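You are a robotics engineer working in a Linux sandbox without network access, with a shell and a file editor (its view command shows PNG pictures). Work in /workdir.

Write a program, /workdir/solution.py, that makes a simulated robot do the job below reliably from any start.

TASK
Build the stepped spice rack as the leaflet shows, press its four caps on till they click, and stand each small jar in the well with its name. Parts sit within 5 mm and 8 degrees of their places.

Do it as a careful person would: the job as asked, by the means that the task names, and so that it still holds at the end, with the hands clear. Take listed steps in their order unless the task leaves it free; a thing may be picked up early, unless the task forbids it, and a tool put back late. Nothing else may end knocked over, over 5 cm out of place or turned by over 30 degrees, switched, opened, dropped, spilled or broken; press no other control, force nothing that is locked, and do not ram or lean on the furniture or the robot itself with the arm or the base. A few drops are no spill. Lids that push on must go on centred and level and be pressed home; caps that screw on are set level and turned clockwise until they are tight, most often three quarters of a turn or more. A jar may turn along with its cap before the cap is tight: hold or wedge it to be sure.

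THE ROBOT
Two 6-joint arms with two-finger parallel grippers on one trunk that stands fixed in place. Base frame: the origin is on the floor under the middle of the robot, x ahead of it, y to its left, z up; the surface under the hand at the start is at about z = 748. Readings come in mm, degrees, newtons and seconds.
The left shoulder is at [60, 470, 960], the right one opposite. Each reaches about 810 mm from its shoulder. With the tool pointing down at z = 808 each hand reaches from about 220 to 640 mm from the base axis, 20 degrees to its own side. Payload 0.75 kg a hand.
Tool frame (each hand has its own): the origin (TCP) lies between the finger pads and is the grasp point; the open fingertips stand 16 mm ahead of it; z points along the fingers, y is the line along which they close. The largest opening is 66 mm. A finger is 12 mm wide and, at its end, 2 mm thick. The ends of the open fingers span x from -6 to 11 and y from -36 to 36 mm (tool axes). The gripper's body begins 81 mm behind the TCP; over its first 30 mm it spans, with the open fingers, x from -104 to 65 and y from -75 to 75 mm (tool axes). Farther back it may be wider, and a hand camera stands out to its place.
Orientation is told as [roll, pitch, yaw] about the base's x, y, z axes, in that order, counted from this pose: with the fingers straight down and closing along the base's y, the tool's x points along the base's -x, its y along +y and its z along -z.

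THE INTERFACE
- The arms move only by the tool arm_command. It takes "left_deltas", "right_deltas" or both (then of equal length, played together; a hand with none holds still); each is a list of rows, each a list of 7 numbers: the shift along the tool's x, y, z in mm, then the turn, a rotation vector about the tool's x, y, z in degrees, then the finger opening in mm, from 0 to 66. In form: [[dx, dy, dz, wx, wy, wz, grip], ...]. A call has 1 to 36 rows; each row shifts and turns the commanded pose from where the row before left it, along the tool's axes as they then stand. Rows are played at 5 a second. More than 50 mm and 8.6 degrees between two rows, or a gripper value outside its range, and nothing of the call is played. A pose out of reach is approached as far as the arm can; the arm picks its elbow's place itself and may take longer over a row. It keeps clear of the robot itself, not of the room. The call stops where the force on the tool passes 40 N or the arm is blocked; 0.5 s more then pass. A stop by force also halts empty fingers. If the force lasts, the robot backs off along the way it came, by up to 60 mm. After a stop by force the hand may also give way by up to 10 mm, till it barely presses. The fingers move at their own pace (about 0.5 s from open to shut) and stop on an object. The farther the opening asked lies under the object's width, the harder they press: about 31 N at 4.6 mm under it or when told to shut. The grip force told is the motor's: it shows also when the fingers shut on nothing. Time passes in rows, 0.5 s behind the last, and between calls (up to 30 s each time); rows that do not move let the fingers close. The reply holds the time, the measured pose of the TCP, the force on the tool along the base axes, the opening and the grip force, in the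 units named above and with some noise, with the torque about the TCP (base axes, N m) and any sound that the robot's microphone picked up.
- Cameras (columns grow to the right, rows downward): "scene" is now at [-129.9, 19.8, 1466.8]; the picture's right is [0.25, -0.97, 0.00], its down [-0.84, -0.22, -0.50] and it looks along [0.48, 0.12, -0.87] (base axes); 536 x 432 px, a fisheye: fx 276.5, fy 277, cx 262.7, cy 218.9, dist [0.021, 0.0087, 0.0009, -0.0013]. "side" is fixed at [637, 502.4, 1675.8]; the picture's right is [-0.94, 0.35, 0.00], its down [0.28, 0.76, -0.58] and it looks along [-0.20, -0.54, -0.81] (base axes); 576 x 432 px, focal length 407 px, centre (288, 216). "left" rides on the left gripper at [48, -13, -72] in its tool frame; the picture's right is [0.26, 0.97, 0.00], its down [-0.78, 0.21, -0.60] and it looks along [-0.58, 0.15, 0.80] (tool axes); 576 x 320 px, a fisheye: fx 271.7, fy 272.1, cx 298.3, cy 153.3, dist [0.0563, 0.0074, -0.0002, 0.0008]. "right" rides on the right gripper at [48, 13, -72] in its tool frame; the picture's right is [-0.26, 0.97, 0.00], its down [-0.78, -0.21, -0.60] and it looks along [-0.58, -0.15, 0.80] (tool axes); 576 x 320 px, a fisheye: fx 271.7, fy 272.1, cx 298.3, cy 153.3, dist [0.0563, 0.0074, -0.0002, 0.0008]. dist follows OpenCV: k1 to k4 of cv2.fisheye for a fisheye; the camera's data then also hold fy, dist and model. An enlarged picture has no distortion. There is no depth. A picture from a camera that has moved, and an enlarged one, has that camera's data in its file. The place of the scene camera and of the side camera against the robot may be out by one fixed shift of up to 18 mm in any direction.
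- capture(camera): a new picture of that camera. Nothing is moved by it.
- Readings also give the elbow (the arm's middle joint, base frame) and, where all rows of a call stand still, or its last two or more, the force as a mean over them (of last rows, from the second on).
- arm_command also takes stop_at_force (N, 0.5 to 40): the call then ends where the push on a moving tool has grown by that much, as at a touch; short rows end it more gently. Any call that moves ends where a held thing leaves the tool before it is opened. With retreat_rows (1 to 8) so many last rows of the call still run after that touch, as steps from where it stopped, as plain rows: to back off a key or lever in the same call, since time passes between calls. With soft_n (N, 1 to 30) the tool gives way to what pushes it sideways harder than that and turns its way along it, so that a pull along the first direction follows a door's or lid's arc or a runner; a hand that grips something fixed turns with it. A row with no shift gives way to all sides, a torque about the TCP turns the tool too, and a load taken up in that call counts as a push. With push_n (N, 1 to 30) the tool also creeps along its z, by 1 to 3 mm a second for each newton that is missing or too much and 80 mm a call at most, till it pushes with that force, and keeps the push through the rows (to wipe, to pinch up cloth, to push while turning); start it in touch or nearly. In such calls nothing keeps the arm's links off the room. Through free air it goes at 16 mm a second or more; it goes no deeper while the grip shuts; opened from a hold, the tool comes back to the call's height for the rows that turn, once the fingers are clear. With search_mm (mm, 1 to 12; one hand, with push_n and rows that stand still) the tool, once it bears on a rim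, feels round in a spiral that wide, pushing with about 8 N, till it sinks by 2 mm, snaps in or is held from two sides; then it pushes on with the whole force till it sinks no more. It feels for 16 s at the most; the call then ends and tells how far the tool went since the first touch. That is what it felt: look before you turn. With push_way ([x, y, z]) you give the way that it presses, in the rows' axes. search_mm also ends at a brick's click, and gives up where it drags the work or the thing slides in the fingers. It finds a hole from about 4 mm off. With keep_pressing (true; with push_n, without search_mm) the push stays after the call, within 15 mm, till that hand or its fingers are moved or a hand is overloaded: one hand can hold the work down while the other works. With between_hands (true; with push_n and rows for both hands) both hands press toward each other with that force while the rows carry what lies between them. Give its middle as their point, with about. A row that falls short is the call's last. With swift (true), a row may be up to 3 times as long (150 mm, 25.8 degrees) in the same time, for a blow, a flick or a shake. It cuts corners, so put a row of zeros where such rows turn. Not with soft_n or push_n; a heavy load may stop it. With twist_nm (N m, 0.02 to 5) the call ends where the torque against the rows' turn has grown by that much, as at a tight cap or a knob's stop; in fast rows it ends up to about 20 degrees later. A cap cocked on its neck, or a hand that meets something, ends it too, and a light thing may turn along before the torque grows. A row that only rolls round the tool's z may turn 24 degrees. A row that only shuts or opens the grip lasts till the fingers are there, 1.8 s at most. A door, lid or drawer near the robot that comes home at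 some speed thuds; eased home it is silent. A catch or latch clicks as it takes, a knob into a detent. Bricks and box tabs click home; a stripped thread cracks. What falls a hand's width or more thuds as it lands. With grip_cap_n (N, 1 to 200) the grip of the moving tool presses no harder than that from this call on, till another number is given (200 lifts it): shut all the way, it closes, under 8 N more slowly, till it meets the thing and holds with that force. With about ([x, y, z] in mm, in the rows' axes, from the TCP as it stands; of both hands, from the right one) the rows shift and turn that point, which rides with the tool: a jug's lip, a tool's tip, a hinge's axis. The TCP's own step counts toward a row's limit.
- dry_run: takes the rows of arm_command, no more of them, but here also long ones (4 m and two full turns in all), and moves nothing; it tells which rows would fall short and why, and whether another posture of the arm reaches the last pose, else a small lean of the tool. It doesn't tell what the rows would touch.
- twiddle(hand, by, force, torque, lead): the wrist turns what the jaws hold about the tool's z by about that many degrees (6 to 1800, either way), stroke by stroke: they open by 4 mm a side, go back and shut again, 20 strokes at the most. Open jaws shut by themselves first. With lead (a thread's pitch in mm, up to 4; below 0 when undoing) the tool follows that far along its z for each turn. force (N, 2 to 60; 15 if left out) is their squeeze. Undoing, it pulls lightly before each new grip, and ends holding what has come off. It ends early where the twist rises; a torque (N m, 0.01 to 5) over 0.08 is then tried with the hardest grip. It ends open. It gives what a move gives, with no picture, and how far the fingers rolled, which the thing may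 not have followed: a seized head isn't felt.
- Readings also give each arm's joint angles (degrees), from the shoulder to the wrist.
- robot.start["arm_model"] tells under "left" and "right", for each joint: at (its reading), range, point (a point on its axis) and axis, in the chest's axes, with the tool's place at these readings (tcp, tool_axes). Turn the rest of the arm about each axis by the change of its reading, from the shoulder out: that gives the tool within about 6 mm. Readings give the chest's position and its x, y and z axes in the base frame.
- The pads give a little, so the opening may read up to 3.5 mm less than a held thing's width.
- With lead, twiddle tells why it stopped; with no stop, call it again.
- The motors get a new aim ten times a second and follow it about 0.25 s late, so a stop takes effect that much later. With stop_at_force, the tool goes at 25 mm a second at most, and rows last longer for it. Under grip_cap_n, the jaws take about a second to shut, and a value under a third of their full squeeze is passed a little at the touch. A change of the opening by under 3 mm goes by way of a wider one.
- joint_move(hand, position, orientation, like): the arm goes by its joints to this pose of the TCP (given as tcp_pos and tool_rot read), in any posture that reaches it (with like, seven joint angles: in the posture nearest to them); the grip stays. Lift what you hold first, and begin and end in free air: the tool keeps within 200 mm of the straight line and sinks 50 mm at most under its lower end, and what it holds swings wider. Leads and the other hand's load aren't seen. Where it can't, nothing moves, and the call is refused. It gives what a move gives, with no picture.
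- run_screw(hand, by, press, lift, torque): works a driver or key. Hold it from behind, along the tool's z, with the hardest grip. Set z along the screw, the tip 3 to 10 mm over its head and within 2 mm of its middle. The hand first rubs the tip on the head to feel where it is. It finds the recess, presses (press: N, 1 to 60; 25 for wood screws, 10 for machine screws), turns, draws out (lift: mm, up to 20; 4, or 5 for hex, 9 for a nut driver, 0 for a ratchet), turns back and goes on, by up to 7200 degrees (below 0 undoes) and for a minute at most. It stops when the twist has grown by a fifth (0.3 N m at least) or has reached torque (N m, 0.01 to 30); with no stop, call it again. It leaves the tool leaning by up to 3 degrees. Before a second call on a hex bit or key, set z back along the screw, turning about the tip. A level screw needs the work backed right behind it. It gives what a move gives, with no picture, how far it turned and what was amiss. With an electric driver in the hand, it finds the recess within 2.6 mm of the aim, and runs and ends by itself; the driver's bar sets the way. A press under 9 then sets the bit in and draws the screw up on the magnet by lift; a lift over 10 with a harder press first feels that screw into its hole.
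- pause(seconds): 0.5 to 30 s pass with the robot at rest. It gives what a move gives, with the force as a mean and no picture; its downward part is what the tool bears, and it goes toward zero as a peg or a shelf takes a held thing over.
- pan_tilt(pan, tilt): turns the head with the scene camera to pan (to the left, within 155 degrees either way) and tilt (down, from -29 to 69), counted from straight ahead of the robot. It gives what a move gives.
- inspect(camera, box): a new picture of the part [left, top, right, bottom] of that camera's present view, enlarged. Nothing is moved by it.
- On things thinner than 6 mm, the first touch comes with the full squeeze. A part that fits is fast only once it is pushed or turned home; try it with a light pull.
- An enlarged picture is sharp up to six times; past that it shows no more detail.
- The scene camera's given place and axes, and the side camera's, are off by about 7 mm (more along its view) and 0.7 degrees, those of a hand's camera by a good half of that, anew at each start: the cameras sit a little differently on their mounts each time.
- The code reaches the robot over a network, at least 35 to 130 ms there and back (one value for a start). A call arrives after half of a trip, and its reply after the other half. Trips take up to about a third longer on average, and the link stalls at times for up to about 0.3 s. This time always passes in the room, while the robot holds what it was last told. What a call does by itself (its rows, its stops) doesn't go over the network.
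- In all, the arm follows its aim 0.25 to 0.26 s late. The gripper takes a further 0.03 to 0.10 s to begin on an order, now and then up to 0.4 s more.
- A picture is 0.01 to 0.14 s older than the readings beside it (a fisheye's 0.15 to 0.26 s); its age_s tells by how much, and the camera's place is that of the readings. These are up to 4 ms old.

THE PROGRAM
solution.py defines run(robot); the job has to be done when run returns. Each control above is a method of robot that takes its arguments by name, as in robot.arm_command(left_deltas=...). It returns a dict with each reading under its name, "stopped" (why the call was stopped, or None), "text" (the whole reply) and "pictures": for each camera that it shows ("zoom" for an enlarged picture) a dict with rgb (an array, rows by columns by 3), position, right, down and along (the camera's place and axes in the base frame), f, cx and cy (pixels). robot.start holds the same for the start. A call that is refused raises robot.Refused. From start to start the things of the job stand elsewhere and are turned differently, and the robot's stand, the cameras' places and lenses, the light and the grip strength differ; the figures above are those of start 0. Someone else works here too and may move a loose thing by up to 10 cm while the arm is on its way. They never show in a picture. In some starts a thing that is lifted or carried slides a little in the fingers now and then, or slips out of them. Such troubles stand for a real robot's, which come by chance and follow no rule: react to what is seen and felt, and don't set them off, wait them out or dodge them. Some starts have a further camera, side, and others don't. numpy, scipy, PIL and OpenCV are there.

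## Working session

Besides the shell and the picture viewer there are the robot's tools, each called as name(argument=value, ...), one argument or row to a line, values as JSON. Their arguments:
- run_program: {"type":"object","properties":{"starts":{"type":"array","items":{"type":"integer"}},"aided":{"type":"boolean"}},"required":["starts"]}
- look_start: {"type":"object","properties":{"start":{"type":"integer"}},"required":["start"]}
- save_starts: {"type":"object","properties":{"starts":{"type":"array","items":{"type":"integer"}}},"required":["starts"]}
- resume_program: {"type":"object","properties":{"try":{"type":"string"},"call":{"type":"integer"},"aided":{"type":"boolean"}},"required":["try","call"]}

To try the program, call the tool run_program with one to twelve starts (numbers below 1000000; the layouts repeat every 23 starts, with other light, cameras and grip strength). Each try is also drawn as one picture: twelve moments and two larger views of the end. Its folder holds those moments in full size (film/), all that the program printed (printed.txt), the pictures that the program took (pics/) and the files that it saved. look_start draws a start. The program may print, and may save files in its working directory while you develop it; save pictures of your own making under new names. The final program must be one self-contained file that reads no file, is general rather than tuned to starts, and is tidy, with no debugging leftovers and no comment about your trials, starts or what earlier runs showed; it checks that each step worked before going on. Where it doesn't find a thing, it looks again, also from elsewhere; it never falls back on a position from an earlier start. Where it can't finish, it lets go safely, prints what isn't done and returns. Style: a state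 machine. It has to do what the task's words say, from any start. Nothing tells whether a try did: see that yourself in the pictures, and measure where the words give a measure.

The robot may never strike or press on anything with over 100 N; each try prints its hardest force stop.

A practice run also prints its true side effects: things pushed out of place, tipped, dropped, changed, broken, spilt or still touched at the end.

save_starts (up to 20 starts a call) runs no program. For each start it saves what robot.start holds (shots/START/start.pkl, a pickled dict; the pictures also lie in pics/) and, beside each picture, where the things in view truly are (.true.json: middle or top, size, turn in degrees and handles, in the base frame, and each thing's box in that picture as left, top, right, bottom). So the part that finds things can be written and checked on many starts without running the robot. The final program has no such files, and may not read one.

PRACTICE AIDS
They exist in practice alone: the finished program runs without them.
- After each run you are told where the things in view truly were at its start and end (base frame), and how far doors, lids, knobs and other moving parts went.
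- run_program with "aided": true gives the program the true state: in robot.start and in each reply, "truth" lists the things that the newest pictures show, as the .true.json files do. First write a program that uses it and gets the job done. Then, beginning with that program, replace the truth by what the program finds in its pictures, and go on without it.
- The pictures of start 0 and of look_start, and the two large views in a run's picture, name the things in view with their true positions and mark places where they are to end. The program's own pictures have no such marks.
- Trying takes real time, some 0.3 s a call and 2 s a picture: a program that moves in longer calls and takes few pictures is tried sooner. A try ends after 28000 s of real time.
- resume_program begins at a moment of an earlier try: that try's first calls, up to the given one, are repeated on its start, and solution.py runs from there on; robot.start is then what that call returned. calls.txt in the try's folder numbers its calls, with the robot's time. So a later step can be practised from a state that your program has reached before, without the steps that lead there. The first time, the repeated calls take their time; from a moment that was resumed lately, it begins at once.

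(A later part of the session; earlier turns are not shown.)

```bash
cd /workdir/dev; cat parts/p70_planning.py
```

```text
# ----------------------------------------------------------------------------------------------
# Planning: where there is room, how a part can be held, and by which transfers it gets home
# ----------------------------------------------------------------------------------------------

JOINT_LOW = np.array([-120.0, -70.0, 15.0, -160.0, 8.0, -168.0])
JOINT_HIGH = np.array([150.0, 67.0, 160.0, 160.0, 120.0, 168.0])
HOVER = {"side": 35.0, "shelf": 35.0, "rail": 35.0, "jar": 35.0, "cap": 30.0}
HAND_POINTS = np.vstack([box_points(low, high, 22.0) for low, high in HAND_BOXES])


def strain(q):
    """How awkward a posture is: 0 is easy, 3 is barely usable, infinite is out of reach."""
    spare = np.minimum(q - JOINT_LOW, JOINT_HIGH - q)
    cost = (np.maximum(1.0 - spare / (25.0, 20.0, 30.0, 30.0, 22.0, 20.0), 0.0) ** 2).sum(axis=-1)
    return np.where((spare > 0.0).all(axis=-1), 6.0 * cost, np.inf)


def body_points(shape, pitch=8.0):
    """Points on the solids of a shape."""
    points = [box_points(low, high, pitch) for low, high in shape.boxes]
    return np.vstack(points + shape.corners())


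class Terrain:
    """The height of whatever stands on the bench, for keeping the hand clear of it."""

    STEP, LOW, HIGH = 2.0, np.array([60.0, -800.0]), np.array([1100.0, 800.0])

    def __init__(self, parts, floor=TABLE_TOP):
        self.height = np.full(self.cells(self.HIGH), floor, np.float32)
        solids = [place(part.frame, corners) for part in parts for corners in part.shape.corners()]
        for corners in sorted(solids, key=lambda points: points[:, 2].max()):
            outline = cv2.convexHull(self.cells(corners)[:, ::-1].astype(np.int32))
            cv2.fillConvexPoly(self.height, outline, max(float(corners[:, 2].max()), floor))
        self.widened = {}

    def cells(self, points):
        return np.rint((points[..., :2] - self.LOW) / self.STEP).astype(int)

    def level(self, points, margin):
        """The greatest height within a margin around each point."""
        if margin not in self.widened:
            size = 2 * round(margin / self.STEP) + 1
            brush = cv2.getStructuringElement(cv2.MORPH_ELLIPSE, (size, size))
            self.widened[margin] = cv2.dilate(self.height, brush)
        cells = np.clip(self.cells(points), 0, np.array(self.height.shape) - 1)
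        return self.widened[margin][cells[..., 0], cells[..., 1]]

    def gap(self, frames, points, margin):
        """For each frame, the least height of its points over the things within a margin."""
        world = points @ frames[:, :3, :3].transpose(0, 2, 1) + frames[:, None, :3, 3]
        return (world[..., 2] - self.level(world, margin)).min(axis=1)

    def finger_gap(self, tools, opening, margin):
        depths = (0, 5, 10, 16, 23, 31, 40, 50, 62, 76, 92)
        return self.gap(tools, finger_points(opening, depths, 4).reshape(-1, 3), margin)

    def opening(self, tool, width):
        """The widest of a few openings around a width at which the fingers touch nothing."""
        for spare, margin in ((16.0, 4.0), (10.0, 2.0), (8.0, 0.0)):
            if self.finger_gap(tool[None], min(width + spare, FULL_OPENING), margin)[0] > -0.5:
                return min(width + spare, FULL_OPENING)
        return width + 5.0

    def arm_gap(self, arm, q, tools, margin):
        """As gap, for the gripper's body and the forearm."""
        wrists = tools[:, :3, 3] - WRIST_TO_TCP * tools[:, :3, 2]
        forearm = np.linspace(wrists, arm.linkage.elbow(q), 7)
        below = forearm[..., 2] - LINK_RADIUS - self.level(forearm, LINK_RADIUS)
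        return np.minimum(self.gap(tools, HAND_POINTS, margin), below.min(axis=0))


class Grasp:
    """The tool's pose in a part's frame, the width between the fingers, and how poor a hold it is."""

    def __init__(self, tool, width, cost):
        self.tool, self.width, self.cost = tool, width, cost

    @classmethod
    def at(cls, point, axes, depth, width, cost):
        """The grasp whose fingertips reach a depth beyond a point."""
        return cls(pose(point, axes) @ pose(depth * UP - FINGERTIP), width, cost)


def grasps_for(kind):
    """All ways to hold a part; the fingers always close across its own vertical."""
    found = []
    for tilt in range(-30, 61, 10):
        lean, dip = (tilt / 45.0) ** 2 + (tilt < 0) * 0.8, 5.7 * abs(math.sin(math.radians(tilt)))
        if kind == "side":
            found += [Grasp.at((x, 0, z), tool_axes(heading, tilt), 0.0, 10.0, lean + cost)
                      for heading in (0, 180)
                      for x, z, cost in ((15, 42, 0.0), (38, 50, 0.6), (-2, 56, 0.6), (63, 70, 2.0))]
        elif kind in ("shelf", "rail"):
            width, z = (56.0, 2.5) if kind == "shelf" else (10.0, 4.0)
            found += [Grasp.at((0, y, z + dip), tool_axes(heading, tilt), 0.0, width,
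                               lean + (y / 75.0) ** 2)
                      for heading in (-90, 90) for y in range(-120, 121, 20)]
        elif kind == "jar":
            found.append(Grasp.at((0, 0, 62), tool_axes(0, tilt), 6.0, 2 * JAR_RADIUS, lean))
        else:
            found.append(Grasp.at((0, 0, 11), tool_axes(0, tilt), 5.0, 2 * CAP_RADIUS, lean))
    for tilt in (*range(-150, -29, 15), *range(30, 151, 15)):
        if kind == "jar":
            found.append(Grasp.at((0, 0, 42), tool_axes(0, tilt), 8.0, 2 * JAR_RADIUS, 1.5))
        elif kind == "cap":
            found.append(Grasp.at((0, 0, 9), tool_axes(0, tilt), 3.0, 2 * CAP_RADIUS, 2.0))
    return [grasp for grasp in found
            if SHAPES[kind].distance(place(grasp.tool, HAND_POINTS)).min() > 9.0]


GRASPS = {kind: grasps_for(kind) for kind in HOVER}
PRESSES = [Grasp(pose((0, 0, CAP_HEIGHT), tool_axes(0, tilt))
                 @ pose(-FINGERTIP - (np.clip(tilt / 3.0, -5.0, 5.0), 0, 0)), 0.0, (tilt / 30.0) ** 2)
           for tilt in range(-30, 51, 10)]
SYMMETRIES = {kind: np.array([flat_pose(0, 0, 0, turn) for turn in range(0, 360, step)])
              for kind, step in (("side", 360), ("shelf", 360), ("rail", 180), ("jar", 10),
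                                 ("cap", 15))}


class Transfer:
    """One arm takes a part at one pose and puts it down at another."""

    def __init__(self, arm, grasp, start, end, final, cost):
        self.arm, self.grasp, self.start, self.end = arm, grasp, start, end
        self.final, self.cost = final, cost


class Planner:
    """Finds the cheapest chain of transfers for one part, by way of free places on the bench."""

    TRANSFER, HOPE, LONGEST = 5.0, 0.6, 4

    def __init__(self, arms, part, others, grasps=None):
        self.arms, self.part = arms, part
        self.board = next(other for other in others if other.kind == "board")
        self.terrain = Terrain(others)
        self.grasps = grasps or GRASPS[part.kind]

    def rate(self, arm, frame):
        """The cost of holding the part at this pose: a row for each symmetry, a column a grasp."""
        kind = self.part.kind
        tools = (frame @ SYMMETRIES[kind])[:, None] @ np.array([g.tool for g in self.grasps])
        cost = np.full(tools.shape[:2], np.inf)
        usable = (tools[..., 2, 2] < -0.42) & (np.abs(tools[..., 2, 1]) < 0.3)
        tools = tools[usable]
        q = arm.calibration.rough_joints(tools)
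        raised = arm.calibration.rough_joints(pose(HOVER[kind] * UP) @ tools)
        costs = strain(q) + 0.25 * strain(raised) + 4.0 * tools[:, 2, 1] ** 2
        usable[usable] = reached = np.isfinite(costs)
        tools, q, costs = tools[reached], q[reached], costs[reached]
        if len(tools):
            opening, terrain = self.grasps[0].width + 4.0, self.terrain
            costs[terrain.finger_gap(tools, opening, 0.0) < -0.5] = np.inf
            costs[terrain.arm_gap(arm, q, tools, 8.0) < 4.0] = np.inf
            for margin in (2.0, 4.0, 8.0):
                costs += 3.0 / margin * (terrain.finger_gap(tools, opening, margin) < -0.5)
            cost[usable] = costs + 1.0 * (terrain.arm_gap(arm, q, tools, 18.0) < 10.0)
        return cost

    def easiest(self, frames):
        """The easiest way to have a hand on the part at one of these poses, or None."""
        best = None
        own = np.array([grasp.cost for grasp in self.grasps])
        for (rank, frame), arm in itertools.product(enumerate(frames), self.arms):
            if best and best.cost < 0.02 * rank:
                break
            costs = self.rate(arm, frame) + own + 0.02 * rank
            spin, grasp = np.unravel_index(costs.argmin(), costs.shape)
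            if costs.min() < (best.cost if best else np.inf):
                spun = frame @ SYMMETRIES[self.part.kind][spin]
                best = Transfer(arm, self.grasps[grasp], spun, spun, False, costs.min())
        return best

    def free_places(self, avoid=None):
        """Poses in which the part would rest on the board or the table with room around it."""
        kind = self.part.kind
        rests = [flat_pose(0, 0, 0, yaw) for yaw in ([0] if self.part.round else range(0, 360, 30))]
        pitch = 25.0 if self.part.round else 40.0
        if self.part.round and not self.part.upright:
            low, high = self.part.shape.bounds()
            lying = pose((-high[2] / 2, 0, high[0]), rotation((0, 90, 0)))
            rests += [flat_pose(0, 0, 0, yaw) @ lying for yaw in range(0, 360, 45)]
            pitch = 55.0
        ticks = [np.arange(low + 25.0, high - 25.0, pitch) for low, high in zip(TABLE_LOW, TABLE_HIGH)]
        spots = place(self.board.frame, [(x, y, 0.0) for x, y in itertools.product(*ticks)])
        spots[:, 2] = level_under(self.board, spots)
        frames = np.array([shifted(rest, spot) for spot in spots for rest in rests])
        frames = np.concatenate([frames, [self.part.frame @ flat_pose(0, 0, 0, 180)]])
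        points = body_points(self.part.shape, 12.0)
        world = points @ frames[:, :3, :3].transpose(0, 2, 1) + frames[:, None, :3, 3]
        floor = world[..., 2].min(axis=1, keepdims=True)
        local = place(inverse(self.board.frame), world)[..., :2]
        free = ((local > TABLE_LOW + 10.0) & (local < TABLE_HIGH - 10.0)).all(axis=(1, 2))
        free &= (self.terrain.level(world, 8.0) < floor + 2.5).all(axis=1)
        borne = level_under(self.board, world) > floor - 2.5
        free &= borne.mean(axis=1) > (0.99 if kind != "shelf" else 0.8)
        if avoid is not None:
            free &= avoid(world)
        return list(frames[free])

    def route(self, goal=None, avoid=None):
        """Transfers to the goal, or without one to any free place; None if there are none."""
        places = [self.part.frame] + ([goal] if goal is not None else [])
        rated = {}
        if goal is not None:
            direct = self.cheapest(places, rated, [1])
            if direct and direct[0].cost < 2 * self.TRANSFER + 3.0:
                return direct
        places += self.free_places(avoid)
        return self.cheapest(places, rated, [1] if goal is not None else range(1, len(places)))

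    def cheapest(self, places, rated, ends):
        """Shortest paths over hoped-for costs, which are worked out as paths come to use them."""
        own = np.array([grasp.cost for grasp in self.grasps])
        spots = np.array([place(frame, self.part.shape.middle) for frame in places])
        costs = np.empty((len(self.arms), len(places), len(own)))
        for hand, arm in enumerate(self.arms):
            away = np.linalg.norm(spots - arm.linkage.shoulder, axis=1)
            hope = self.HOPE + np.maximum(away - 560.0, 0.0) / 60.0 + np.where(away > 900, np.inf, 0)
            costs[hand] = hope[:, None]
        detour = np.linalg.norm(spots[:, None] - spots[:2], axis=2).sum(axis=1) / 400.0
        detour[:2] = 0.0
        wanted = [(hand, spot) for hand in range(len(self.arms)) for spot in (0, ends[0])]
        while True:
            for hand, spot in wanted:
                if (hand, spot) not in rated:
                    rated[hand, spot] = self.rate(self.arms[hand], places[spot])
                costs[hand, spot] = rated[hand, spot].min(axis=0)
            best = np.r_[0.0, np.full(len(places) - 1, np.inf)]
            legs, finishes = [], []
            for _ in range(self.LONGEST):
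                taken = best[:, None] + costs
                holding = taken.min(axis=1) + own + self.TRANSFER
                put = (holding[:, None] + costs).transpose(1, 0, 2).reshape(len(places), -1)
                legs.append((taken.argmin(axis=1), put.argmin(axis=1)))
                best = put.min(axis=1) + detour
                finishes.append(best[ends])
            count, end = np.unravel_index(np.argmin(finishes), np.shape(finishes))
            total, spot, steps = finishes[count][end], ends[end], []
            if not np.isfinite(total):
                return None
            for sources, choices in legs[count::-1]:
                hand, grasp = divmod(choices[spot], len(own))
                steps.insert(0, (hand, grasp, sources[hand, grasp], spot))
                spot = sources[hand, grasp]
            wanted = [(hand, spot) for hand, _, *spots in steps for spot in spots
                      if (hand, spot) not in rated or costs[hand, spot, 0] != rated[hand, spot][:, 0].min()]
            if not wanted:
                break
        symmetries = SYMMETRIES[self.part.kind]
        return [Transfer(self.arms[hand], self.grasps[grasp],
                         *(places[spot] @ symmetries[rated[hand, spot][:, grasp].argmin()]
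                           for spot in (start, end)), end == 1 and len(ends) == 1, total)
                for hand, grasp, start, end in steps]
```

```bash
cd /workdir/dev; cat parts/p75_world.py
```

```text
# ----------------------------------------------------------------------------------------------
# What is known of the bench, kept up to date by looking
# ----------------------------------------------------------------------------------------------

class Head:
    """The scene camera, which stays turned to the bench."""

    def __init__(self, robot):
        self.robot = robot
        robot.call("pan_tilt", pan=0.0, tilt=48.0)
        self.wide = View(robot.call("capture", camera="scene")["pictures"]["scene"])
        self.correction = np.eye(4)

    def enlarged(self, centre, half):
        """An enlarged picture of a square that lies within the camera's view."""
        size = np.array([self.wide.width, self.wide.height])
        half = int(np.clip(half, size[0] / 12.0, size[1] / 2.0))
        centre = np.clip(np.round(centre).astype(int), half, size - half)
        box = [*(centre - half).tolist(), *(centre + half).tolist()]
        view = View(self.robot.call("inspect", camera="scene", box=box)["pictures"]["zoom"])
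        view.frame = self.correction @ view.told
        return view

    def zoom(self, point, radius):
        half = radius * self.wide.focal[0] / length(point - self.wide.position)
        return self.enlarged(self.wide.project(point), half)

    def tiles(self, columns=5, rows=2):
        """Enlarged pictures that together cover the bench."""
        pixels = self.wide.project(box_points((*BENCH_LOW + 30.0, TABLE_TOP),
                                              (*BENCH_HIGH - 20.0, TABLE_TOP + 80.0), 150.0))
        low, high = pixels.min(axis=0), pixels.max(axis=0)
        half = 0.55 * max((high - low) / (columns, rows))
        return [self.enlarged((u, v), half) for v in np.linspace(low[1] + half, high[1] - half, rows)
                for u in np.linspace(low[0] + half, high[0] - half, columns)]

    def correct(self, view):
        self.correction = view.frame @ inverse(view.told)
        self.wide.frame = self.correction @ self.wide.told


class World:
    """The arms, the cameras and the parts whose places are known."""

    PICTURE_DELAY = 0.5

    def __init__(self, robot):
        self.robot = Listener(robot)
        self.arms = [Arm(self.robot, hand) for hand in HANDS]
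        self.head = None
        self.parts = []
        stand = Shape().box((-300, -650, 0), (185, 650, 835))
        for arm in self.arms:
            stand.drum(*arm.linkage.shoulder[:2], 110.0, 835, 1020)
        self.stand = Part("robot", np.eye(4), shape=stand)

    def one(self, kind):
        return next(part for part in self.parts if part.kind == kind)

    def rack(self):
        return [part for part in self.parts if part.mounted]

    def loose(self):
        held = [arm.held for arm in self.arms]
        return [part for part in self.parts
                if part.kind in HOVER and not part.mounted and part not in held]

    def obstacles(self, *left_out):
        return [part for part in self.parts if part not in left_out] + [self.stand]

    def missing(self, kind):
        """The names of the parts of a kind whose places are not known."""
        names = list(STOCK[kind])
        for part in self.parts:
            if part.kind == kind:
                names.remove(part.name)
        return names

    # Pictures

    def screened(self, views):
        screens = [screen for arm in self.arms for screen in arm.screens()]
        for view in views:
            view.screens = screens
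        return views

    def hand_view(self, arm):
        """A picture of the hand camera at its calibrated pose."""
        time.sleep(self.PICTURE_DELAY)
        calibration = arm.calibration
        reply = self.robot.call("capture", camera=arm.hand)
        view = View(reply["pictures"][arm.hand])
        arm.q = arm.linkage.solve(view.told @ inverse(calibration.mount))
        view.frame = calibration.camera(arm.tool)
        unsure = math.sqrt(calibration.covariance.diagonal()[calibration.MOUNT][:3].max())
        view.screens = [(Body(gripper_shape(arm.width, HAND_BOXES[:1]), arm.tool), 0.4 + unsure)]
        if arm.held:
            arm.held.frame = arm.load
        return view

    def look(self, arm, doubts=(), head=None, rivals=None):
        """Measures the hand camera's pose together with those of some parts.

        Each doubt is a group of parts, the spread of its pose and the centre of its turns; head is
        a point and a radius for a picture of the head camera; rivals is a part and other poses
        that it may be in. Returns the fit, or None if the pictures do not bear the scene out.
        """
        view = self.hand_view(arm)
        zooms = self.screened([self.head.zoom(*head)]) if head else []
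        prior = arm.calibration.doubt(arm.q)
        unsure = np.trace(prior[:3, :3]) > 25.0
        riding = [view, view.screens[0][0]] + ([arm.held] if arm.held else [])
        near = [part for part in self.parts if part.kind != "leaflet"
                and (length(part.middle - view.position) < 520.0 or part.kind == "board")]
        near += [part for group, *_ in doubts for part in group if part not in near]
        before = {thing: thing.frame for thing in riding + zooms + near}
        suspect, frames = rivals or (None, [])
        best = None
        for frame in [None, *frames]:
            restore(before if frame is None else {**before, suspect: frame})
            unknowns = [Unknown(*doubt) for doubt in doubts]
            lenses = [Unknown(riding, np.linalg.cholesky(prior))]
            lenses += [Unknown(zoom, spread(0.5)) for zoom in zooms]
            fit = Fit([view] + zooms, near, unknowns + lenses)
            fit.run(*((4000, 8) if unsure else (800, 1)))
            fit.doubted = [unknown.members for unknown in unknowns if not fit.bears_out(unknown)]
            if best is None or fit.evidence() > best.evidence() + 1.0:
                best = fit
            if all(fit.weakest(u) > 0.7 for u in unknowns if u.members == [suspect]):
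                break
        restore(before)
        best.apply(best.state)
        share, count = best.support()
        self.shown(best)  # DEV
        if share < (0.65 if unsure else 0.5) or count < 25:
            restore(before)
            return None
        for unknown in best.unknowns:
            if unknown.members in best.doubted:
                best.drop(unknown)
        covariance = best.unknowns[len(doubts)].covariance
        arm.calibration.learn(arm.q, view.frame, np.linalg.inv(covariance) - np.linalg.inv(prior))
        if arm.held and [arm.held] not in best.doubted:
            arm.grasp = inverse(arm.held.frame) @ arm.tool
        return best

    def refresh(self, view, parts):
        """Corrects loose parts by a calibrated view; forgets and returns those that have gone."""
        gone = []
        for part in parts:
            unknown = Unknown(*part.doubt((2.5, 2.5, 0.0), (0.0, 0.0, 1.5)))
            fit = Fit([view], [part], [unknown], self.parts).run(200)
            log("     near %s %.2f of %d" % (part.name, fit.support()[0], len(fit.matched)), unknown.twist[[0, 1, 5]])
            if not fit.bears_out(unknown):
                fit.drop(unknown)
                if len(fit.matched) > 20 and fit.support()[0] < 0.25:
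                    gone.append(part)
        self.parts = [part for part in self.parts if part not in gone]
        return gone

    def shown(self, fit):  # DEV
        pass  # DEV

    # Moving about

    def clearance(self, arm, terrain, path, margin, opening):
        """The least height of the hand and its load over the things near a path of postures."""
        tools = np.array([arm.calibration.tool(q) for q in path])
        gaps = [terrain.finger_gap(tools, opening, margin), terrain.arm_gap(arm, path, tools, margin)]
        if arm.held:
            points = place(inverse(arm.grasp), body_points(arm.held.shape, 14.0))
            gaps.append(terrain.gap(tools, points, margin))
        return np.min(gaps)

    def transit(self, arm, goal, opening=None):
        """Takes the hand to a posture: up as far as needed, across with a new opening, and down."""
        for other in self.arms:
            if other is not arm and np.abs(other.q - other.parking).max() > 8.0:
                self.transit(other, other.parking)
        terrain = Terrain(self.obstacles(arm.held), floor=BOARD_TOP + JAR_HEIGHT - 10.0)
        rises = (15.0, 35.0, 55.0, 80.0, 115.0, 155.0, 200.0, 260.0)
        ups, downs = (list(itertools.takewhile(
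            lambda q: np.isfinite(q).all(),
            [end] + [arm.lifted(arm.calibration.tool(end), rise) for rise in rises]))
            for end in (arm.q, goal))
        best = (0.0, None, None)
        for up, down in sorted(itertools.product(range(len(ups)), range(len(downs))), key=sum):
            steps = math.ceil(np.abs(downs[down] - ups[up]).max() / 3.0) + 2
            room = self.clearance(arm, terrain, np.linspace(ups[up], downs[down], steps), 22.0,
                                  max(arm.width, opening or 0.0))
            if room > best[0]:
                best = room, ups[1:up + 1], downs[down::-1]
            if room > 18.0:
                break
        room, climb, descent = best
        if room < 18: log("   transit room %.0f" % room)  # DEV
        if descent is None:
            raise Bumped("no free way")
        if opening is not None and abs(opening - arm.opening) > 0.5:
            if climb:
                arm.travel(climb)
            climb, arm.opening = [], opening
        arm.travel(climb + descent)

    def viewpoints(self, arm, spot, distance=260.0):
        """Easy postures, clear of everything, from which the hand camera looks at a spot."""
        mount = arm.calibration.mount
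        tools = np.array([pose(spot, axes) @ pose(-mount[:3, 3] - distance * mount[:3, 2])
                          for axes in (tool_axes(heading, tilt) for heading in range(-180, 180, 30)
                                       for tilt in (-30, -10, 10, 30))])
        q = arm.calibration.rough_joints(tools)
        easy = strain(q) < 1.5
        q, tools, terrain = q[easy], tools[easy], Terrain(self.obstacles(arm.held))
        if not len(q):
            return []
        room = np.minimum(terrain.finger_gap(tools, FULL_OPENING, 40.0),
                          terrain.arm_gap(arm, q, tools, 40.0))
        return list(q[(room > 30.0) & (tools[:, 2, 3] > BOARD_TOP + 130.0)])

    # Finding things

    def survey(self):
        """Parks the arms and finds the board and all that the head camera can see on it."""
        for arm in self.arms:
            arm.swing(arm.parking)
        self.head = Head(self.robot)
        views = self.screened(self.head.tiles())
        board = find_board(views)
        if board is None:
            return None
        self.head.correct(views[0])
        self.parts = [board]
        self.discover(views)
        return views

    def discover(self, views, witnesses=(), low=BENCH_LOW, high=BENCH_HIGH):
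        """Searches pictures from one place for the parts that are missing."""
        kinds = [kind for kind in STOCK if self.missing(kind)]
        if kinds:
            finder = Finder(views, self.parts, witnesses, low, high)
            for kind in kinds:
                self.parts += finder.find(kind, self.missing(kind))

    def review(self, views, witnesses=()):
        """Tests the loose parts against pictures, and forgets those that are not borne out."""
        loose = self.loose()
        self.parts = [part for part in self.parts if part not in loose]
        finder = Finder(views, self.parts, witnesses)
        for kind in HOVER:
            candidates = [twin for part in loose if part.kind == kind
                          for twin in finder.levels(kind, part.frame)]
            self.parts += finder.choose(candidates, self.missing(kind))

    def sift(self, views, witnesses):
        """Searches the ground under each hand view for the parts that are missing."""
        for view in views:
            ahead = view.frame[:3, 2]
            centre = view.position + ahead * (BOARD_TOP - view.position[2]) / ahead[2]
            self.discover([view], witnesses, centre[:2] - 200.0, centre[:2] + 200.0)

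    def find_front(self, views):
        """Turns the plinth's frame so that its FRONT label faces -x; tells if that is sure."""
        plinth = self.one("plinth")
        turned = plinth.frame @ flat_pose(0, 0, 0, 180)
        votes = [way * (contrast - 0.38) for view in views
                 for way, frame in ((1, plinth.frame), (-1, turned))
                 if (contrast := label_contrast(view, frame, self.parts)) is not None]
        log("front", np.round(votes, 2))
        if sum(votes) < 0.0:
            plinth.frame = turned
        plinth.seated = np.eye(4)
        return abs(sum(votes)) > 0.1

    def calibrate(self, arm, spots):
        """Looks at each spot from the posture that teaches most about the arm."""
        views = []
        for spot in spots:
            options = self.viewpoints(arm, spot)
            if options:
                self.transit(arm, max(options, key=lambda q: np.linalg.slogdet(
                    arm.calibration.doubt(q))[1] - 0.006 * np.abs(q - arm.q).max()), FULL_OPENING)
                fit = self.look(arm)
                if fit:
                    views.append(fit.views[0])
        return views


def restore(frames):
    for thing, frame in frames.items():
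        thing.frame = frame
```

run_program(
  starts=[4,6,18,0,22],
)

```text
start 4: the program ran to its end; ended at 597 s after 267 calls; force stops 0; side effects: none; picture: runs/024_start4/film.png
truly, at the start (base frame, mm): spice rack plinth middle [500.0, 90.0, 770.0], turned -90.0 degrees; stepped side middle [335.0, 180.0, 822.0], turned -180.0 degrees; stepped side middle [335.0, 0.0, 822.0], turned -180.0 degrees; small salt jar middle [354.0, -260.0, 795.0], turned -175.0 degrees; small paprika jar middle [365.0, -188.0, 795.0], turned -171.0 degrees; small dill jar middle [446.0, -400.0, 768.0], turned 1.0 degrees; small turmeric jar middle [657.0, -243.0, 783.0], turned -159.0 degrees; small pepper jar middle [372.0, -48.0, 795.0], turned -90.0 degrees; light jar shelf middle [440.0, 360.0, 767.0], turned 0.0 degrees; small cinnamon jar middle [526.0, -272.0, 795.0], turned 155.0 degrees; small poppy jar middle [289.0, -78.0, 795.0], turned -144.0 degrees; small curry jar middle [498.0, -122.0, 795.0], turned -130.0 degrees; small sumac jar middle [298.0, -231.0, 795.0], turned 4.0 degrees; small rose jar middle [361.0, -394.0, 768.0], turned -1.0 degrees; dark jar shelf middle [477.0, 532.0, 765.0], turned 173.0 degrees; notched rail middle [440.0, 293.0, 770.0], turned 0.0 degrees
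truly, at the end (base frame, mm): spice rack plinth middle [500.0, 90.0, 770.0], turned -90.0 degrees; stepped side middle [500.0, 234.0, 830.0], turned -90.0 degrees; stepped side middle [500.0, -55.0, 830.0], turned -90.0 degrees; small salt jar middle [354.0, -260.0, 795.0], turned -175.0 degrees; small paprika jar middle [365.0, -188.0, 795.0], turned -171.0 degrees; small dill jar middle [446.0, -400.0, 768.0], turned 1.0 degrees; small turmeric jar middle [657.0, -243.0, 783.0], turned -159.0 degrees; small pepper jar middle [372.0, -48.0, 795.0], turned -90.0 degrees; light jar shelf middle [458.0, 90.0, 805.0], turned -90.0 degrees; small cinnamon jar middle [526.0, -272.0, 795.0], turned 155.0 degrees; small poppy jar middle [289.0, -78.0, 795.0], turned -144.0 degrees; small curry jar middle [498.0, -122.0, 795.0], turned -130.0 degrees; small sumac jar middle [298.0, -231.0, 795.0], turned 4.0 degrees; small rose jar middle [361.0, -394.0, 768.0], turned -1.0 degrees; dark jar shelf middle [520.0, 90.0, 853.0], turned -90.0 degrees; notched rail middle [440.0, 293.0, 770.0], turned 0.0 degrees
Not done: left cap of the light shelf, right cap of the light shelf, left cap of the dark shelf, right cap of the dark shelf, rail, rose jar, sumac jar, curry jar, poppy jar, cinnamon jar, pepper jar, turmeric jar, dill jar, paprika jar, salt jar

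start 6: the program ran to its end; ended at 468 s after 169 calls; force stops 0; side effects: none; picture: runs/024_start6/film.png
truly, at the start (base frame, mm): spice rack plinth middle [500.0, 90.0, 770.0], turned -90.0 degrees; stepped side middle [335.0, 180.0, 822.0], turned -180.0 degrees; stepped side middle [335.0, 0.0, 822.0], turned -180.0 degrees; small salt jar middle [278.0, -91.0, 795.0], turned 69.0 degrees; small paprika jar middle [348.0, -388.0, 768.0], turned 180.0 degrees; small dill jar middle [526.0, -109.0, 795.0], turned 169.0 degrees; small turmeric jar middle [433.0, -209.0, 795.0], turned -115.0 degrees; small pepper jar middle [277.0, 47.0, 795.0], turned -84.0 degrees; light jar shelf middle [440.0, 360.0, 767.0], turned 0.0 degrees; small cinnamon jar middle [535.0, -403.0, 768.0], turned -4.0 degrees; small poppy jar middle [678.0, -215.0, 768.0], turned -91.0 degrees; small curry jar middle [437.0, -384.0, 783.0], turned 68.0 degrees; small sumac jar middle [531.0, -198.0, 795.0], turned 129.0 degrees; small rose jar middle [646.0, -281.0, 783.0], turned -78.0 degrees; dark jar shelf middle [441.0, 497.0, 767.0], turned -3.0 degrees; notched rail middle [440.0, 293.0, 770.0], turned 0.0 degrees
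truly, at the end (base frame, mm): spice rack plinth middle [501.0, 90.0, 770.0], turned -90.0 degrees; stepped side middle [501.0, 235.0, 830.0], turned -90.0 degrees; stepped side middle [501.0, -55.0, 830.0], turned -90.0 degrees; small salt jar middle [278.0, -91.0, 795.0], turned 69.0 degrees; small paprika jar middle [348.0, -388.0, 768.0], turned 180.0 degrees; small dill jar middle [526.0, -109.0, 795.0], turned 169.0 degrees; small turmeric jar middle [433.0, -209.0, 795.0], turned -115.0 degrees; small pepper jar middle [277.0, 47.0, 795.0], turned -84.0 degrees; light jar shelf middle [460.0, 89.0, 805.0], turned -90.0 degrees; small cinnamon jar middle [535.0, -403.0, 768.0], turned -4.0 degrees; small poppy jar middle [678.0, -215.0, 768.0], turned -91.0 degrees; small curry jar middle [437.0, -384.0, 783.0], turned 68.0 degrees; small sumac jar middle [531.0, -198.0, 795.0], turned 129.0 degrees; small rose jar middle [646.0, -281.0, 783.0], turned -78.0 degrees; dark jar shelf middle [529.0, 85.0, 950.0], turned -90.0 degrees; notched rail middle [440.0, 293.0, 770.0], turned 0.0 degrees
Not done: dark shelf, left cap of the light shelf, right cap of the light shelf, left cap of the dark shelf, right cap of the dark shelf, rail, rose jar, sumac jar, curry jar, poppy jar, cinnamon jar, pepper jar, turmeric jar, dill jar, paprika jar, salt jar

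start 18: the program ran to its end; ended at 691 s after 325 calls; force stops 0; side effects: none; picture: runs/024_start18/film.png
truly, at the start (base frame, mm): spice rack plinth middle [500.0, 90.0, 770.0], turned -90.0 degrees; stepped side middle [335.0, 180.0, 822.0], turned -180.0 degrees; stepped side middle [335.0, 0.0, 822.0], turned -180.0 degrees; small salt jar middle [552.0, -277.0, 795.0], turned -138.0 degrees; small paprika jar middle [429.0, -388.0, 783.0], turned -170.0 degrees; small dill jar middle [501.0, -212.0, 795.0], turned 164.0 degrees; small turmeric jar middle [285.0, -56.0, 795.0], turned -132.0 degrees; small pepper jar middle [368.0, -321.0, 795.0], turned -9.0 degrees; light jar shelf middle [440.0, 360.0, 767.0], turned 0.0 degrees; small cinnamon jar middle [518.0, -114.0, 795.0], turned -39.0 degrees; small poppy jar middle [655.0, -264.0, 783.0], turned -163.0 degrees; small curry jar middle [291.0, 36.0, 795.0], turned 19.0 degrees; small sumac jar middle [359.0, -262.0, 795.0], turned 103.0 degrees; small rose jar middle [288.0, -179.0, 795.0], turned -121.0 degrees; dark jar shelf middle [438.0, 526.0, 766.0], turned 143.0 degrees; notched rail middle [440.0, 293.0, 770.0], turned 0.0 degrees
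truly, at the end (base frame, mm): spice rack plinth middle [500.0, 90.0, 770.0], turned -90.0 degrees; stepped side middle [500.0, 234.0, 830.0], turned -90.0 degrees; stepped side middle [500.0, -56.0, 830.0], turned -90.0 degrees; small salt jar middle [552.0, -277.0, 795.0], turned -138.0 degrees; small paprika jar middle [429.0, -388.0, 783.0], turned -170.0 degrees; small dill jar middle [501.0, -212.0, 795.0], turned 164.0 degrees; small turmeric jar middle [285.0, -56.0, 795.0], turned -132.0 degrees; small pepper jar middle [368.0, -321.0, 795.0], turned -9.0 degrees; light jar shelf middle [458.0, 89.0, 805.0], turned -90.0 degrees; small cinnamon jar middle [518.0, -114.0, 795.0], turned -39.0 degrees; small poppy jar middle [655.0, -264.0, 783.0], turned -163.0 degrees; small curry jar middle [291.0, 36.0, 795.0], turned 19.0 degrees; small sumac jar middle [359.0, -262.0, 795.0], turned 103.0 degrees; small rose jar middle [288.0, -179.0, 795.0], turned -121.0 degrees; dark jar shelf middle [522.0, 90.0, 853.0], turned -90.0 degrees; notched rail middle [566.0, 88.0, 939.0], turned -90.0 degrees
Not done: rail, rose jar, sumac jar, curry jar, poppy jar, cinnamon jar, pepper jar, turmeric jar, dill jar, paprika jar, salt jar

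start 0: the program ran to its end; ended at 746 s after 373 calls; force stops 0; side effects: none; picture: runs/024_start0/film.png
truly, at the start (base frame, mm): spice rack plinth middle [550.0, -60.0, 770.0], turned -90.0 degrees; stepped side middle [385.0, 30.0, 822.0], turned 180.0 degrees; stepped side middle [385.0, -150.0, 822.0], turned 180.0 degrees; small salt jar middle [710.0, -348.0, 783.0], turned -72.0 degrees; small paprika jar middle [345.0, -324.0, 795.0], turned -6.0 degrees; small dill jar middle [337.0, -137.0, 795.0], turned -169.0 degrees; small turmeric jar middle [550.0, -280.0, 795.0], turned -81.0 degrees; small pepper jar middle [681.0, -483.0, 783.0], turned -95.0 degrees; light jar shelf middle [490.0, 210.0, 767.0], turned 0.0 degrees; small cinnamon jar middle [598.0, -538.0, 768.0], turned -180.0 degrees; small poppy jar middle [505.0, -534.0, 783.0], turned 42.0 degrees; small curry jar middle [472.0, -296.0, 795.0], turned -166.0 degrees; small sumac jar middle [326.0, -439.0, 795.0], turned 131.0 degrees; small rose jar middle [515.0, -393.0, 795.0], turned 163.0 degrees; dark jar shelf middle [537.0, 336.0, 767.0], turned -11.0 degrees; notched rail middle [490.0, 143.0, 770.0], turned 0.0 degrees
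truly, at the end (base frame, mm): spice rack plinth middle [550.0, -60.0, 770.0], turned -90.0 degrees; stepped side middle [550.0, 85.0, 830.0], turned -90.0 degrees; stepped side middle [550.0, -205.0, 830.0], turned -90.0 degrees; small salt jar middle [710.0, -348.0, 783.0], turned -72.0 degrees; small paprika jar middle [345.0, -324.0, 795.0], turned -6.0 degrees; small dill jar middle [337.0, -137.0, 795.0], turned -169.0 degrees; small turmeric jar middle [550.0, -280.0, 795.0], turned -81.0 degrees; small pepper jar middle [681.0, -483.0, 783.0], turned -95.0 degrees; light jar shelf middle [507.0, -60.0, 805.0], turned -90.0 degrees; small cinnamon jar middle [598.0, -538.0, 768.0], turned -180.0 degrees; small poppy jar middle [505.0, -534.0, 783.0], turned 42.0 degrees; small curry jar middle [472.0, -296.0, 795.0], turned -166.0 degrees; small sumac jar middle [326.0, -439.0, 795.0], turned 131.0 degrees; small rose jar middle [515.0, -393.0, 795.0], turned 163.0 degrees; dark jar shelf middle [571.0, -60.0, 853.0], turned -90.0 degrees; notched rail middle [490.0, 143.0, 770.0], turned 0.0 degrees
Not done: left cap of the dark shelf, right cap of the dark shelf, rail, rose jar, sumac jar, curry jar, poppy jar, cinnamon jar, pepper jar, turmeric jar, dill jar, paprika jar, salt jar

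start 22: the program ran to its end; ended at 1219 s after 573 calls; force stops 0; side effects: none; picture: runs/024_start22/film.png
truly, at the start (base frame, mm): spice rack plinth middle [550.0, 40.0, 770.0], turned -90.0 degrees; stepped side middle [385.0, 130.0, 822.0], turned -180.0 degrees; stepped side middle [385.0, -50.0, 822.0], turned -180.0 degrees; small salt jar middle [427.0, 14.0, 795.0], turned 175.0 degrees; small paprika jar middle [583.0, -367.0, 795.0], turned 110.0 degrees; small dill jar middle [491.0, -313.0, 795.0], turned 77.0 degrees; small turmeric jar middle [326.0, -52.0, 795.0], turned -2.0 degrees; small pepper jar middle [697.0, -310.0, 783.0], turned -71.0 degrees; light jar shelf middle [490.0, 310.0, 767.0], turned 0.0 degrees; small cinnamon jar middle [397.0, -351.0, 795.0], turned -26.0 degrees; small poppy jar middle [349.0, -278.0, 795.0], turned 177.0 degrees; small curry jar middle [670.0, -410.0, 783.0], turned 170.0 degrees; small sumac jar middle [413.0, -437.0, 783.0], turned 55.0 degrees; small rose jar middle [473.0, -182.0, 795.0], turned 149.0 degrees; dark jar shelf middle [490.0, 400.0, 767.0], turned 0.0 degrees; notched rail middle [490.0, 243.0, 770.0], turned 0.0 degrees
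truly, at the end (base frame, mm): spice rack plinth middle [550.0, 40.0, 770.0], turned -90.0 degrees; stepped side middle [551.0, 185.0, 830.0], turned -90.0 degrees; stepped side middle [551.0, -105.0, 830.0], turned -90.0 degrees; small salt jar middle [508.0, 141.0, 840.0], turned -46.0 degrees; small paprika jar middle [507.0, 90.0, 840.0], turned 120.0 degrees; small dill jar middle [507.0, 37.0, 840.0], turned 77.0 degrees; small turmeric jar middle [510.0, -12.0, 840.0], turned 58.0 degrees; small pepper jar middle [510.0, -62.0, 840.0], turned -62.0 degrees; light jar shelf middle [509.0, 39.0, 805.0], turned -90.0 degrees; small cinnamon jar middle [574.0, 142.0, 888.0], turned 43.0 degrees; small poppy jar middle [573.0, 88.0, 888.0], turned 147.0 degrees; small curry jar middle [573.0, 38.0, 888.0], turned -90.0 degrees; small sumac jar middle [574.0, -10.0, 888.0], turned 56.0 degrees; small rose jar middle [574.0, -62.0, 888.0], turned -172.0 degrees; dark jar shelf middle [573.0, 39.0, 853.0], turned -90.0 degrees; notched rail middle [614.0, 40.0, 883.0], turned -90.0 degrees
The rack is built and filled.
```

```bash
cd /workdir; sed -n '/^front/,$p' runs/024_start4/log.txt | grep -vE '^\[(fetch|carry|release|choose|press)|  width' | awk '/STEP left cap/{f=1} f' | cut -c1-220 | head -90
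```

```text
STEP left cap of the light shelf cost 5.4 [('left', 440.0, 233.0)] grasp [ 4.  0. 22.] tilt 0
   look 37 sup 0.85 57 | cap 0.82 18 w0.66 (-0.6 -0.5 -0.6 0 0 0) | cam (-0.5 -0.1 1.2 -0.3 0.1 -0.1)
   look 38 sup 0.82 45 | cap 0.75 24 w0.70 (0.2 -0.1 -0.1 0 0 0) | cam (-0.1 0.2 -0.3 -0.1 0 -0.1)
  before closing [-0.77  0.33  0.36 -0.07 -0.06  0.25]
[insert call 141 t 344 cpu 162 real 853]
   look 39 sup 0.94 115 | cap 0.95 19 w0.84 (-0.1 0.7 2.1 0.2 -4.1 0) | plinth 0.92 73 w0.87 (-0.5 -0.2 0 0 0 -0.1) | side 0.82 9 w0.77 (-0.3 0 0 0.2 0 0) | cam (0.1 -0.3 0 0.2 -0.1 0.1)
  hover miss 0 [[0.0, 0.4, -0.6]]
  felt [[1.1, -0.5, 1.6]]
   look 40 sup 0.99 83 | cap 1.00 19 w1.00 (-0.3 0 0.2 0.4 0.8 0) | plinth 0.98 45 w0.94 (-0.2 -0.4 0 0 0 -0.2) | side 1.00 7 w1.00 (0.1 -0.1 0 -0.1 0 0) | cam (0 -0.2 0.1 0.1 0 0.1)
  IN? True [[0.4, -0.3, 1.9]]
   look 41 sup 0.86 157 | cap 0.76 16 w0.57 (-0.7 0.3 -2.5 0.5 -1.2 0) | plinth 0.86 107 w0.82 (0.7 0.4 0 0 0 0.2) | side 0.73 24 w0.65 (-0.3 -0.6 0 -0.2 0 0.1) | cam (-0.1 0.1 -0.3 -0.1 0 0)
  STAYS [[-0.6, 0.6, 7.5]]
STEP left cap of the light shelf cost 5.4 [('left', 440.0, 233.0)] grasp [ 4.  0. 22.] tilt 0
   look 42 sup 0.89 118 | cap 0.64 14 w0.47 (0 -0.7 -1.4 0 0 0) | cam (0 -0.1 0.4 0 -0.1 0.1)
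   look 43 sup 0.76 113 | cap 0.47 15 w0.19 (0.5 0.6 0 0 0 0) | cam (-0.3 0 -0.2 0 0 0)
[lose call 154 t 359 cpu 164 real 891]
[search call 154 t 359 cpu 164 real 891]
   look 44 sup 0.90 278 | cam (1.1 0.1 -0.2 -0.2 0.2 0)
   look 45 sup 0.85 216 | cam (0.2 0 0.4 0 0.2 0)
   look 46 sup 0.91 227 | cam (0.7 0.3 0.1 0 0.2 0)
   look 47 sup 0.91 86 | cam (-0.7 -0.2 -0.3 0.1 0 -0.1)
   look 48 sup 0.95 205 | cam (-0.5 -0.9 0.2 0.2 -0.2 0)
   look 49 sup 0.66 63 | cam (-0.7 0.3 1.2 0.1 0.1 0.1)
   look 50 sup 0.59 35 | cam (0 -0.2 0.2 0.1 0 0)
   look 51 sup 0.78 91 | cam (0.7 -0.6 -1.0 -0.1 -0.1 -0.1)
   look 52 sup 0.88 348 | cam (-0.8 -0.4 0.1 0 -0.1 0.2)
   look 53 sup 0.84 343 | cam (0.6 -1.0 0.2 0.2 0.1 0)
   look 54 sup 0.87 252 | cam (-0.7 0.1 0.2 -0.2 0 0)
   look 55 sup 0.80 288 | cam (-0.5 1.1 -0.4 -0.3 -0.3 0)
   look 56 sup 0.75 249 | cam (0.3 -0.4 0.5 0.2 0.1 0)
   look 57 sup 0.70 179 | cam (0.3 0.3 -0.4 0 0.1 0)
   look 58 sup 0.74 150 | cam (0.3 0.4 0.1 -0.2 0.1 -0.1)
   look 59 sup 0.73 113 | cam (0.4 0.3 0.5 -0.1 0 0.1)
STEP left cap of the light shelf cost 11.5 [('right', 271.0, 3.0), ('left', 440.0, 233.0)] grasp [ 4.  0. 22.] tilt 0
   look 60 sup 0.77 95 | cap 0.76 16 w0.69 (1.1 0.1 -0.2 0 0 0) | cam (-0.1 -1.3 -1.4 0.3 -0.1 0.1)
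     near poppy 0.00 of 0 [0. 0. 0.]
     near sumac 0.00 of 0 [0. 0. 0.]
     near paprika 0.84 of 37 [0.15 0.   0.  ]
   look 61 sup 0.68 60 | cap 0.56 18 w0.33 (-0.1 -0.5 -0.3 0 0 0) | cam (0.1 0.2 -0.3 -0.1 0 0)
  before closing [ 0.33 -0.72  0.95  0.32  0.18 -0.16]
   look 62 sup 0.89 66 | cap 0.93 13 w0.67 (-0.7 -0.2 0.2 -0.5 2.8 0) | cam (-1.4 -0.3 -0.6 0.1 0.3 0)
   look 63 sup 0.81 88 | cap 0.71 15 w0.55 (2.3 0.7 0.1 0 -0.1 0) | cam (-0.1 -0.2 0 -0.1 -0.1 0)
STEP left cap of the light shelf cost 5.4 [('left', 440.0, 233.0)] grasp [ 4.  0. 22.] tilt 0
   look 64 sup 0.68 63 | cap 0.14 3 w0.12 (1.4 1.7 0.1 0 0 0) | cam (-0.7 0.6 -1.0 0.2 0.2 0.2)
[lose call 216 t 514 cpu 221 real 1176]
[search call 216 t 514 cpu 221 real 1177]
   look 65 sup 0.87 237 | cam (1.0 -0.2 0.7 -0.2 -0.1 -0.1)
   look 66 sup 0.81 255 | cam (-0.2 0 0.3 0 0.1 0.1)
   look 67 sup 0.91 295 | cam (0.1 0.7 0.2 -0.1 0 0)
STEP left cap of the light shelf cost 5.4 [('left', 440.0, 233.0)] grasp [ 4.  0. 22.] tilt 0
   look 68 sup 0.90 90 | cap 0.77 17 w0.60 (-0.6 -0.5 -0.8 0 0 0) | cam (-0.8 0.4 -1.7 -0.1 -0.3 -0.2)
   look 69 sup 0.77 47 | cap 0.69 22 w0.55 (0.4 0 -0.3 0 0 0) | cam (0.7 0 0.6 -0.1 0.2 0.1)
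  before closing [-0.22  0.   -1.01 -0.08  0.25  0.06]
[insert call 241 t 566 cpu 239 real 1279]
   look 70 sup 0.89 117 | cap 0.88 21 w0.79 (-0.6 0.6 2.0 -0.5 -3.4 0) | plinth 0.87 75 w0.73 (0.2 0.1 0 0 0 0) | side 0.64 9 w0.56 (-0.5 -0.3 0 0.3 0 0.1) | cam (0 -0.2 0.4 0.2 -0.1 0)
   TEXT heard: snap
  hover miss 0 [[1.1, -0.7, 5.4]]
  hover miss 0 [[1.6, -0.8, 5.3]]
  felt [[4.7, -2.4, 14.0]]
   look 71 sup 0.92 101 | cap 0.87 20 w0.65 (-0.9 0 3.5 1.0 0.8 0) | plinth 0.91 61 w0.69 (0.8 -0.8 0 0 0 -0.2) | side 0.92 11 w0.88 (-0.4 -0.4 0 0.3 0 0) | cam (-0.2 0 0 -0.1 -0.1 0)
  IN? True [[2.9, -1.2, 17.0]]
[insert call 247 t 573 cpu 240 real 1298]
   look 72 sup 0.88 124 | cap 0.95 20 w0.66 (-0.2 0.1 0.9 0.2 -0.8 0) | plinth 0.85 83 w0.66 (-0.3 0.5 0 0 0 0.1) | side 0.62 13 w0.48 (-0.4 -0.3 0 0.2 0 0) | cam (0.1 -0.1 -0.2 0.1 0.1 0)
  hover miss 0 [[1.8, -1.9, 4.9]]
  hover miss 0 [[1.9, -1.9, 4.9]]
  felt [[4.4, -2.6, 14.6]]
   look 73 sup 0.92 93 | cap 0.95 20 w0.85 (-0.8 0.4 1.9 1.2 0.9 0) | plinth 0.89 54 w0.74 (0.3 -0.6 0 0 0 -0.1) | side 1.00 8 w1.00 (-0.4 -0.2 0 0.5 0 0) | cam (0 0 0.5 -0.1 -0.1 0)
  IN? True [[3.0, -1.3, 16.8]]
[insert call 253 t 579 cpu 241 real 1320]
   look 74 sup 0.86 109 | cap 0.86 18 w0.64 (-0.2 -0.1 0.7 0.1 -0.3 0) | plinth 0.82 70 w0.64 (-0.1 0.4 0 0 0 0) | side 0.42 5 w0.32 (-0.6 -0.1 0 0.5 0 0) | cam (0 -0.3 -0.5 0.1 0 0)
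  hover miss 0 [[1.4, -1.8, 5.0]]
  hover miss 0 [[1.5, -1.7, 4.9]]
  felt [[3.3, -2.5, 16.1]]
   look 75 sup 0.92 98 | cap 0.89 17 w0.69 (-0.5 0.1 0.6 0.5 2.3 0) | plinth 0.91 62 w0.71 (0.4 -0.6 0 0 0 -0.1) | side 1.00 9 w1.00 (-0.5 -0.4 0 0.5 0 0) | cam (-0.1 0.3 0.5 -0.1 -0.1 0)
  IN? True [[3.2, -0.4, 17.2]]
[insert call 259 t 587 cpu 242 real 1342]
   look 76 sup 0.90 113 | cap 0.85 17 w0.61 (-0.1 -0.1 0.3 -0.3 0.1 0) | plinth 0.89 76 w0.74 (-0.2 0.5 0 0 0 0) | side 0.64 9 w0.57 (-0.7 -0.4 0 0.5 0 0.1) | cam (0 0.1 -0.6 0 0 0)
  hover miss 0 [[2.3, -0.5, 4.5]]
  hover miss 0 [[2.4, -0.4, 4.5]]
  felt [[4.3, -0.7, 15.9]]
   look 77 sup 0.92 95 | cap 1.00 18 w1.00 (-0.6 0.2 0.5 0.5 3.5 0) | plinth 0.88 58 w0.55 (0.7 -0.8 0 0 0 0) | side 1.00 7 w1.00 (0.3 -0.2 0 0.5 0 0) | cam (-0.1 0.4 0.5 -0.1 -0.1 0)
  IN? True [[2.9, 0.3, 17.0]]
[insert call 265 t 594 cpu 243 real 1366]
[recover call 265 t 594 cpu 243 real 1366]
[finish call 267 t 596 cpu 245 real 1372]
```

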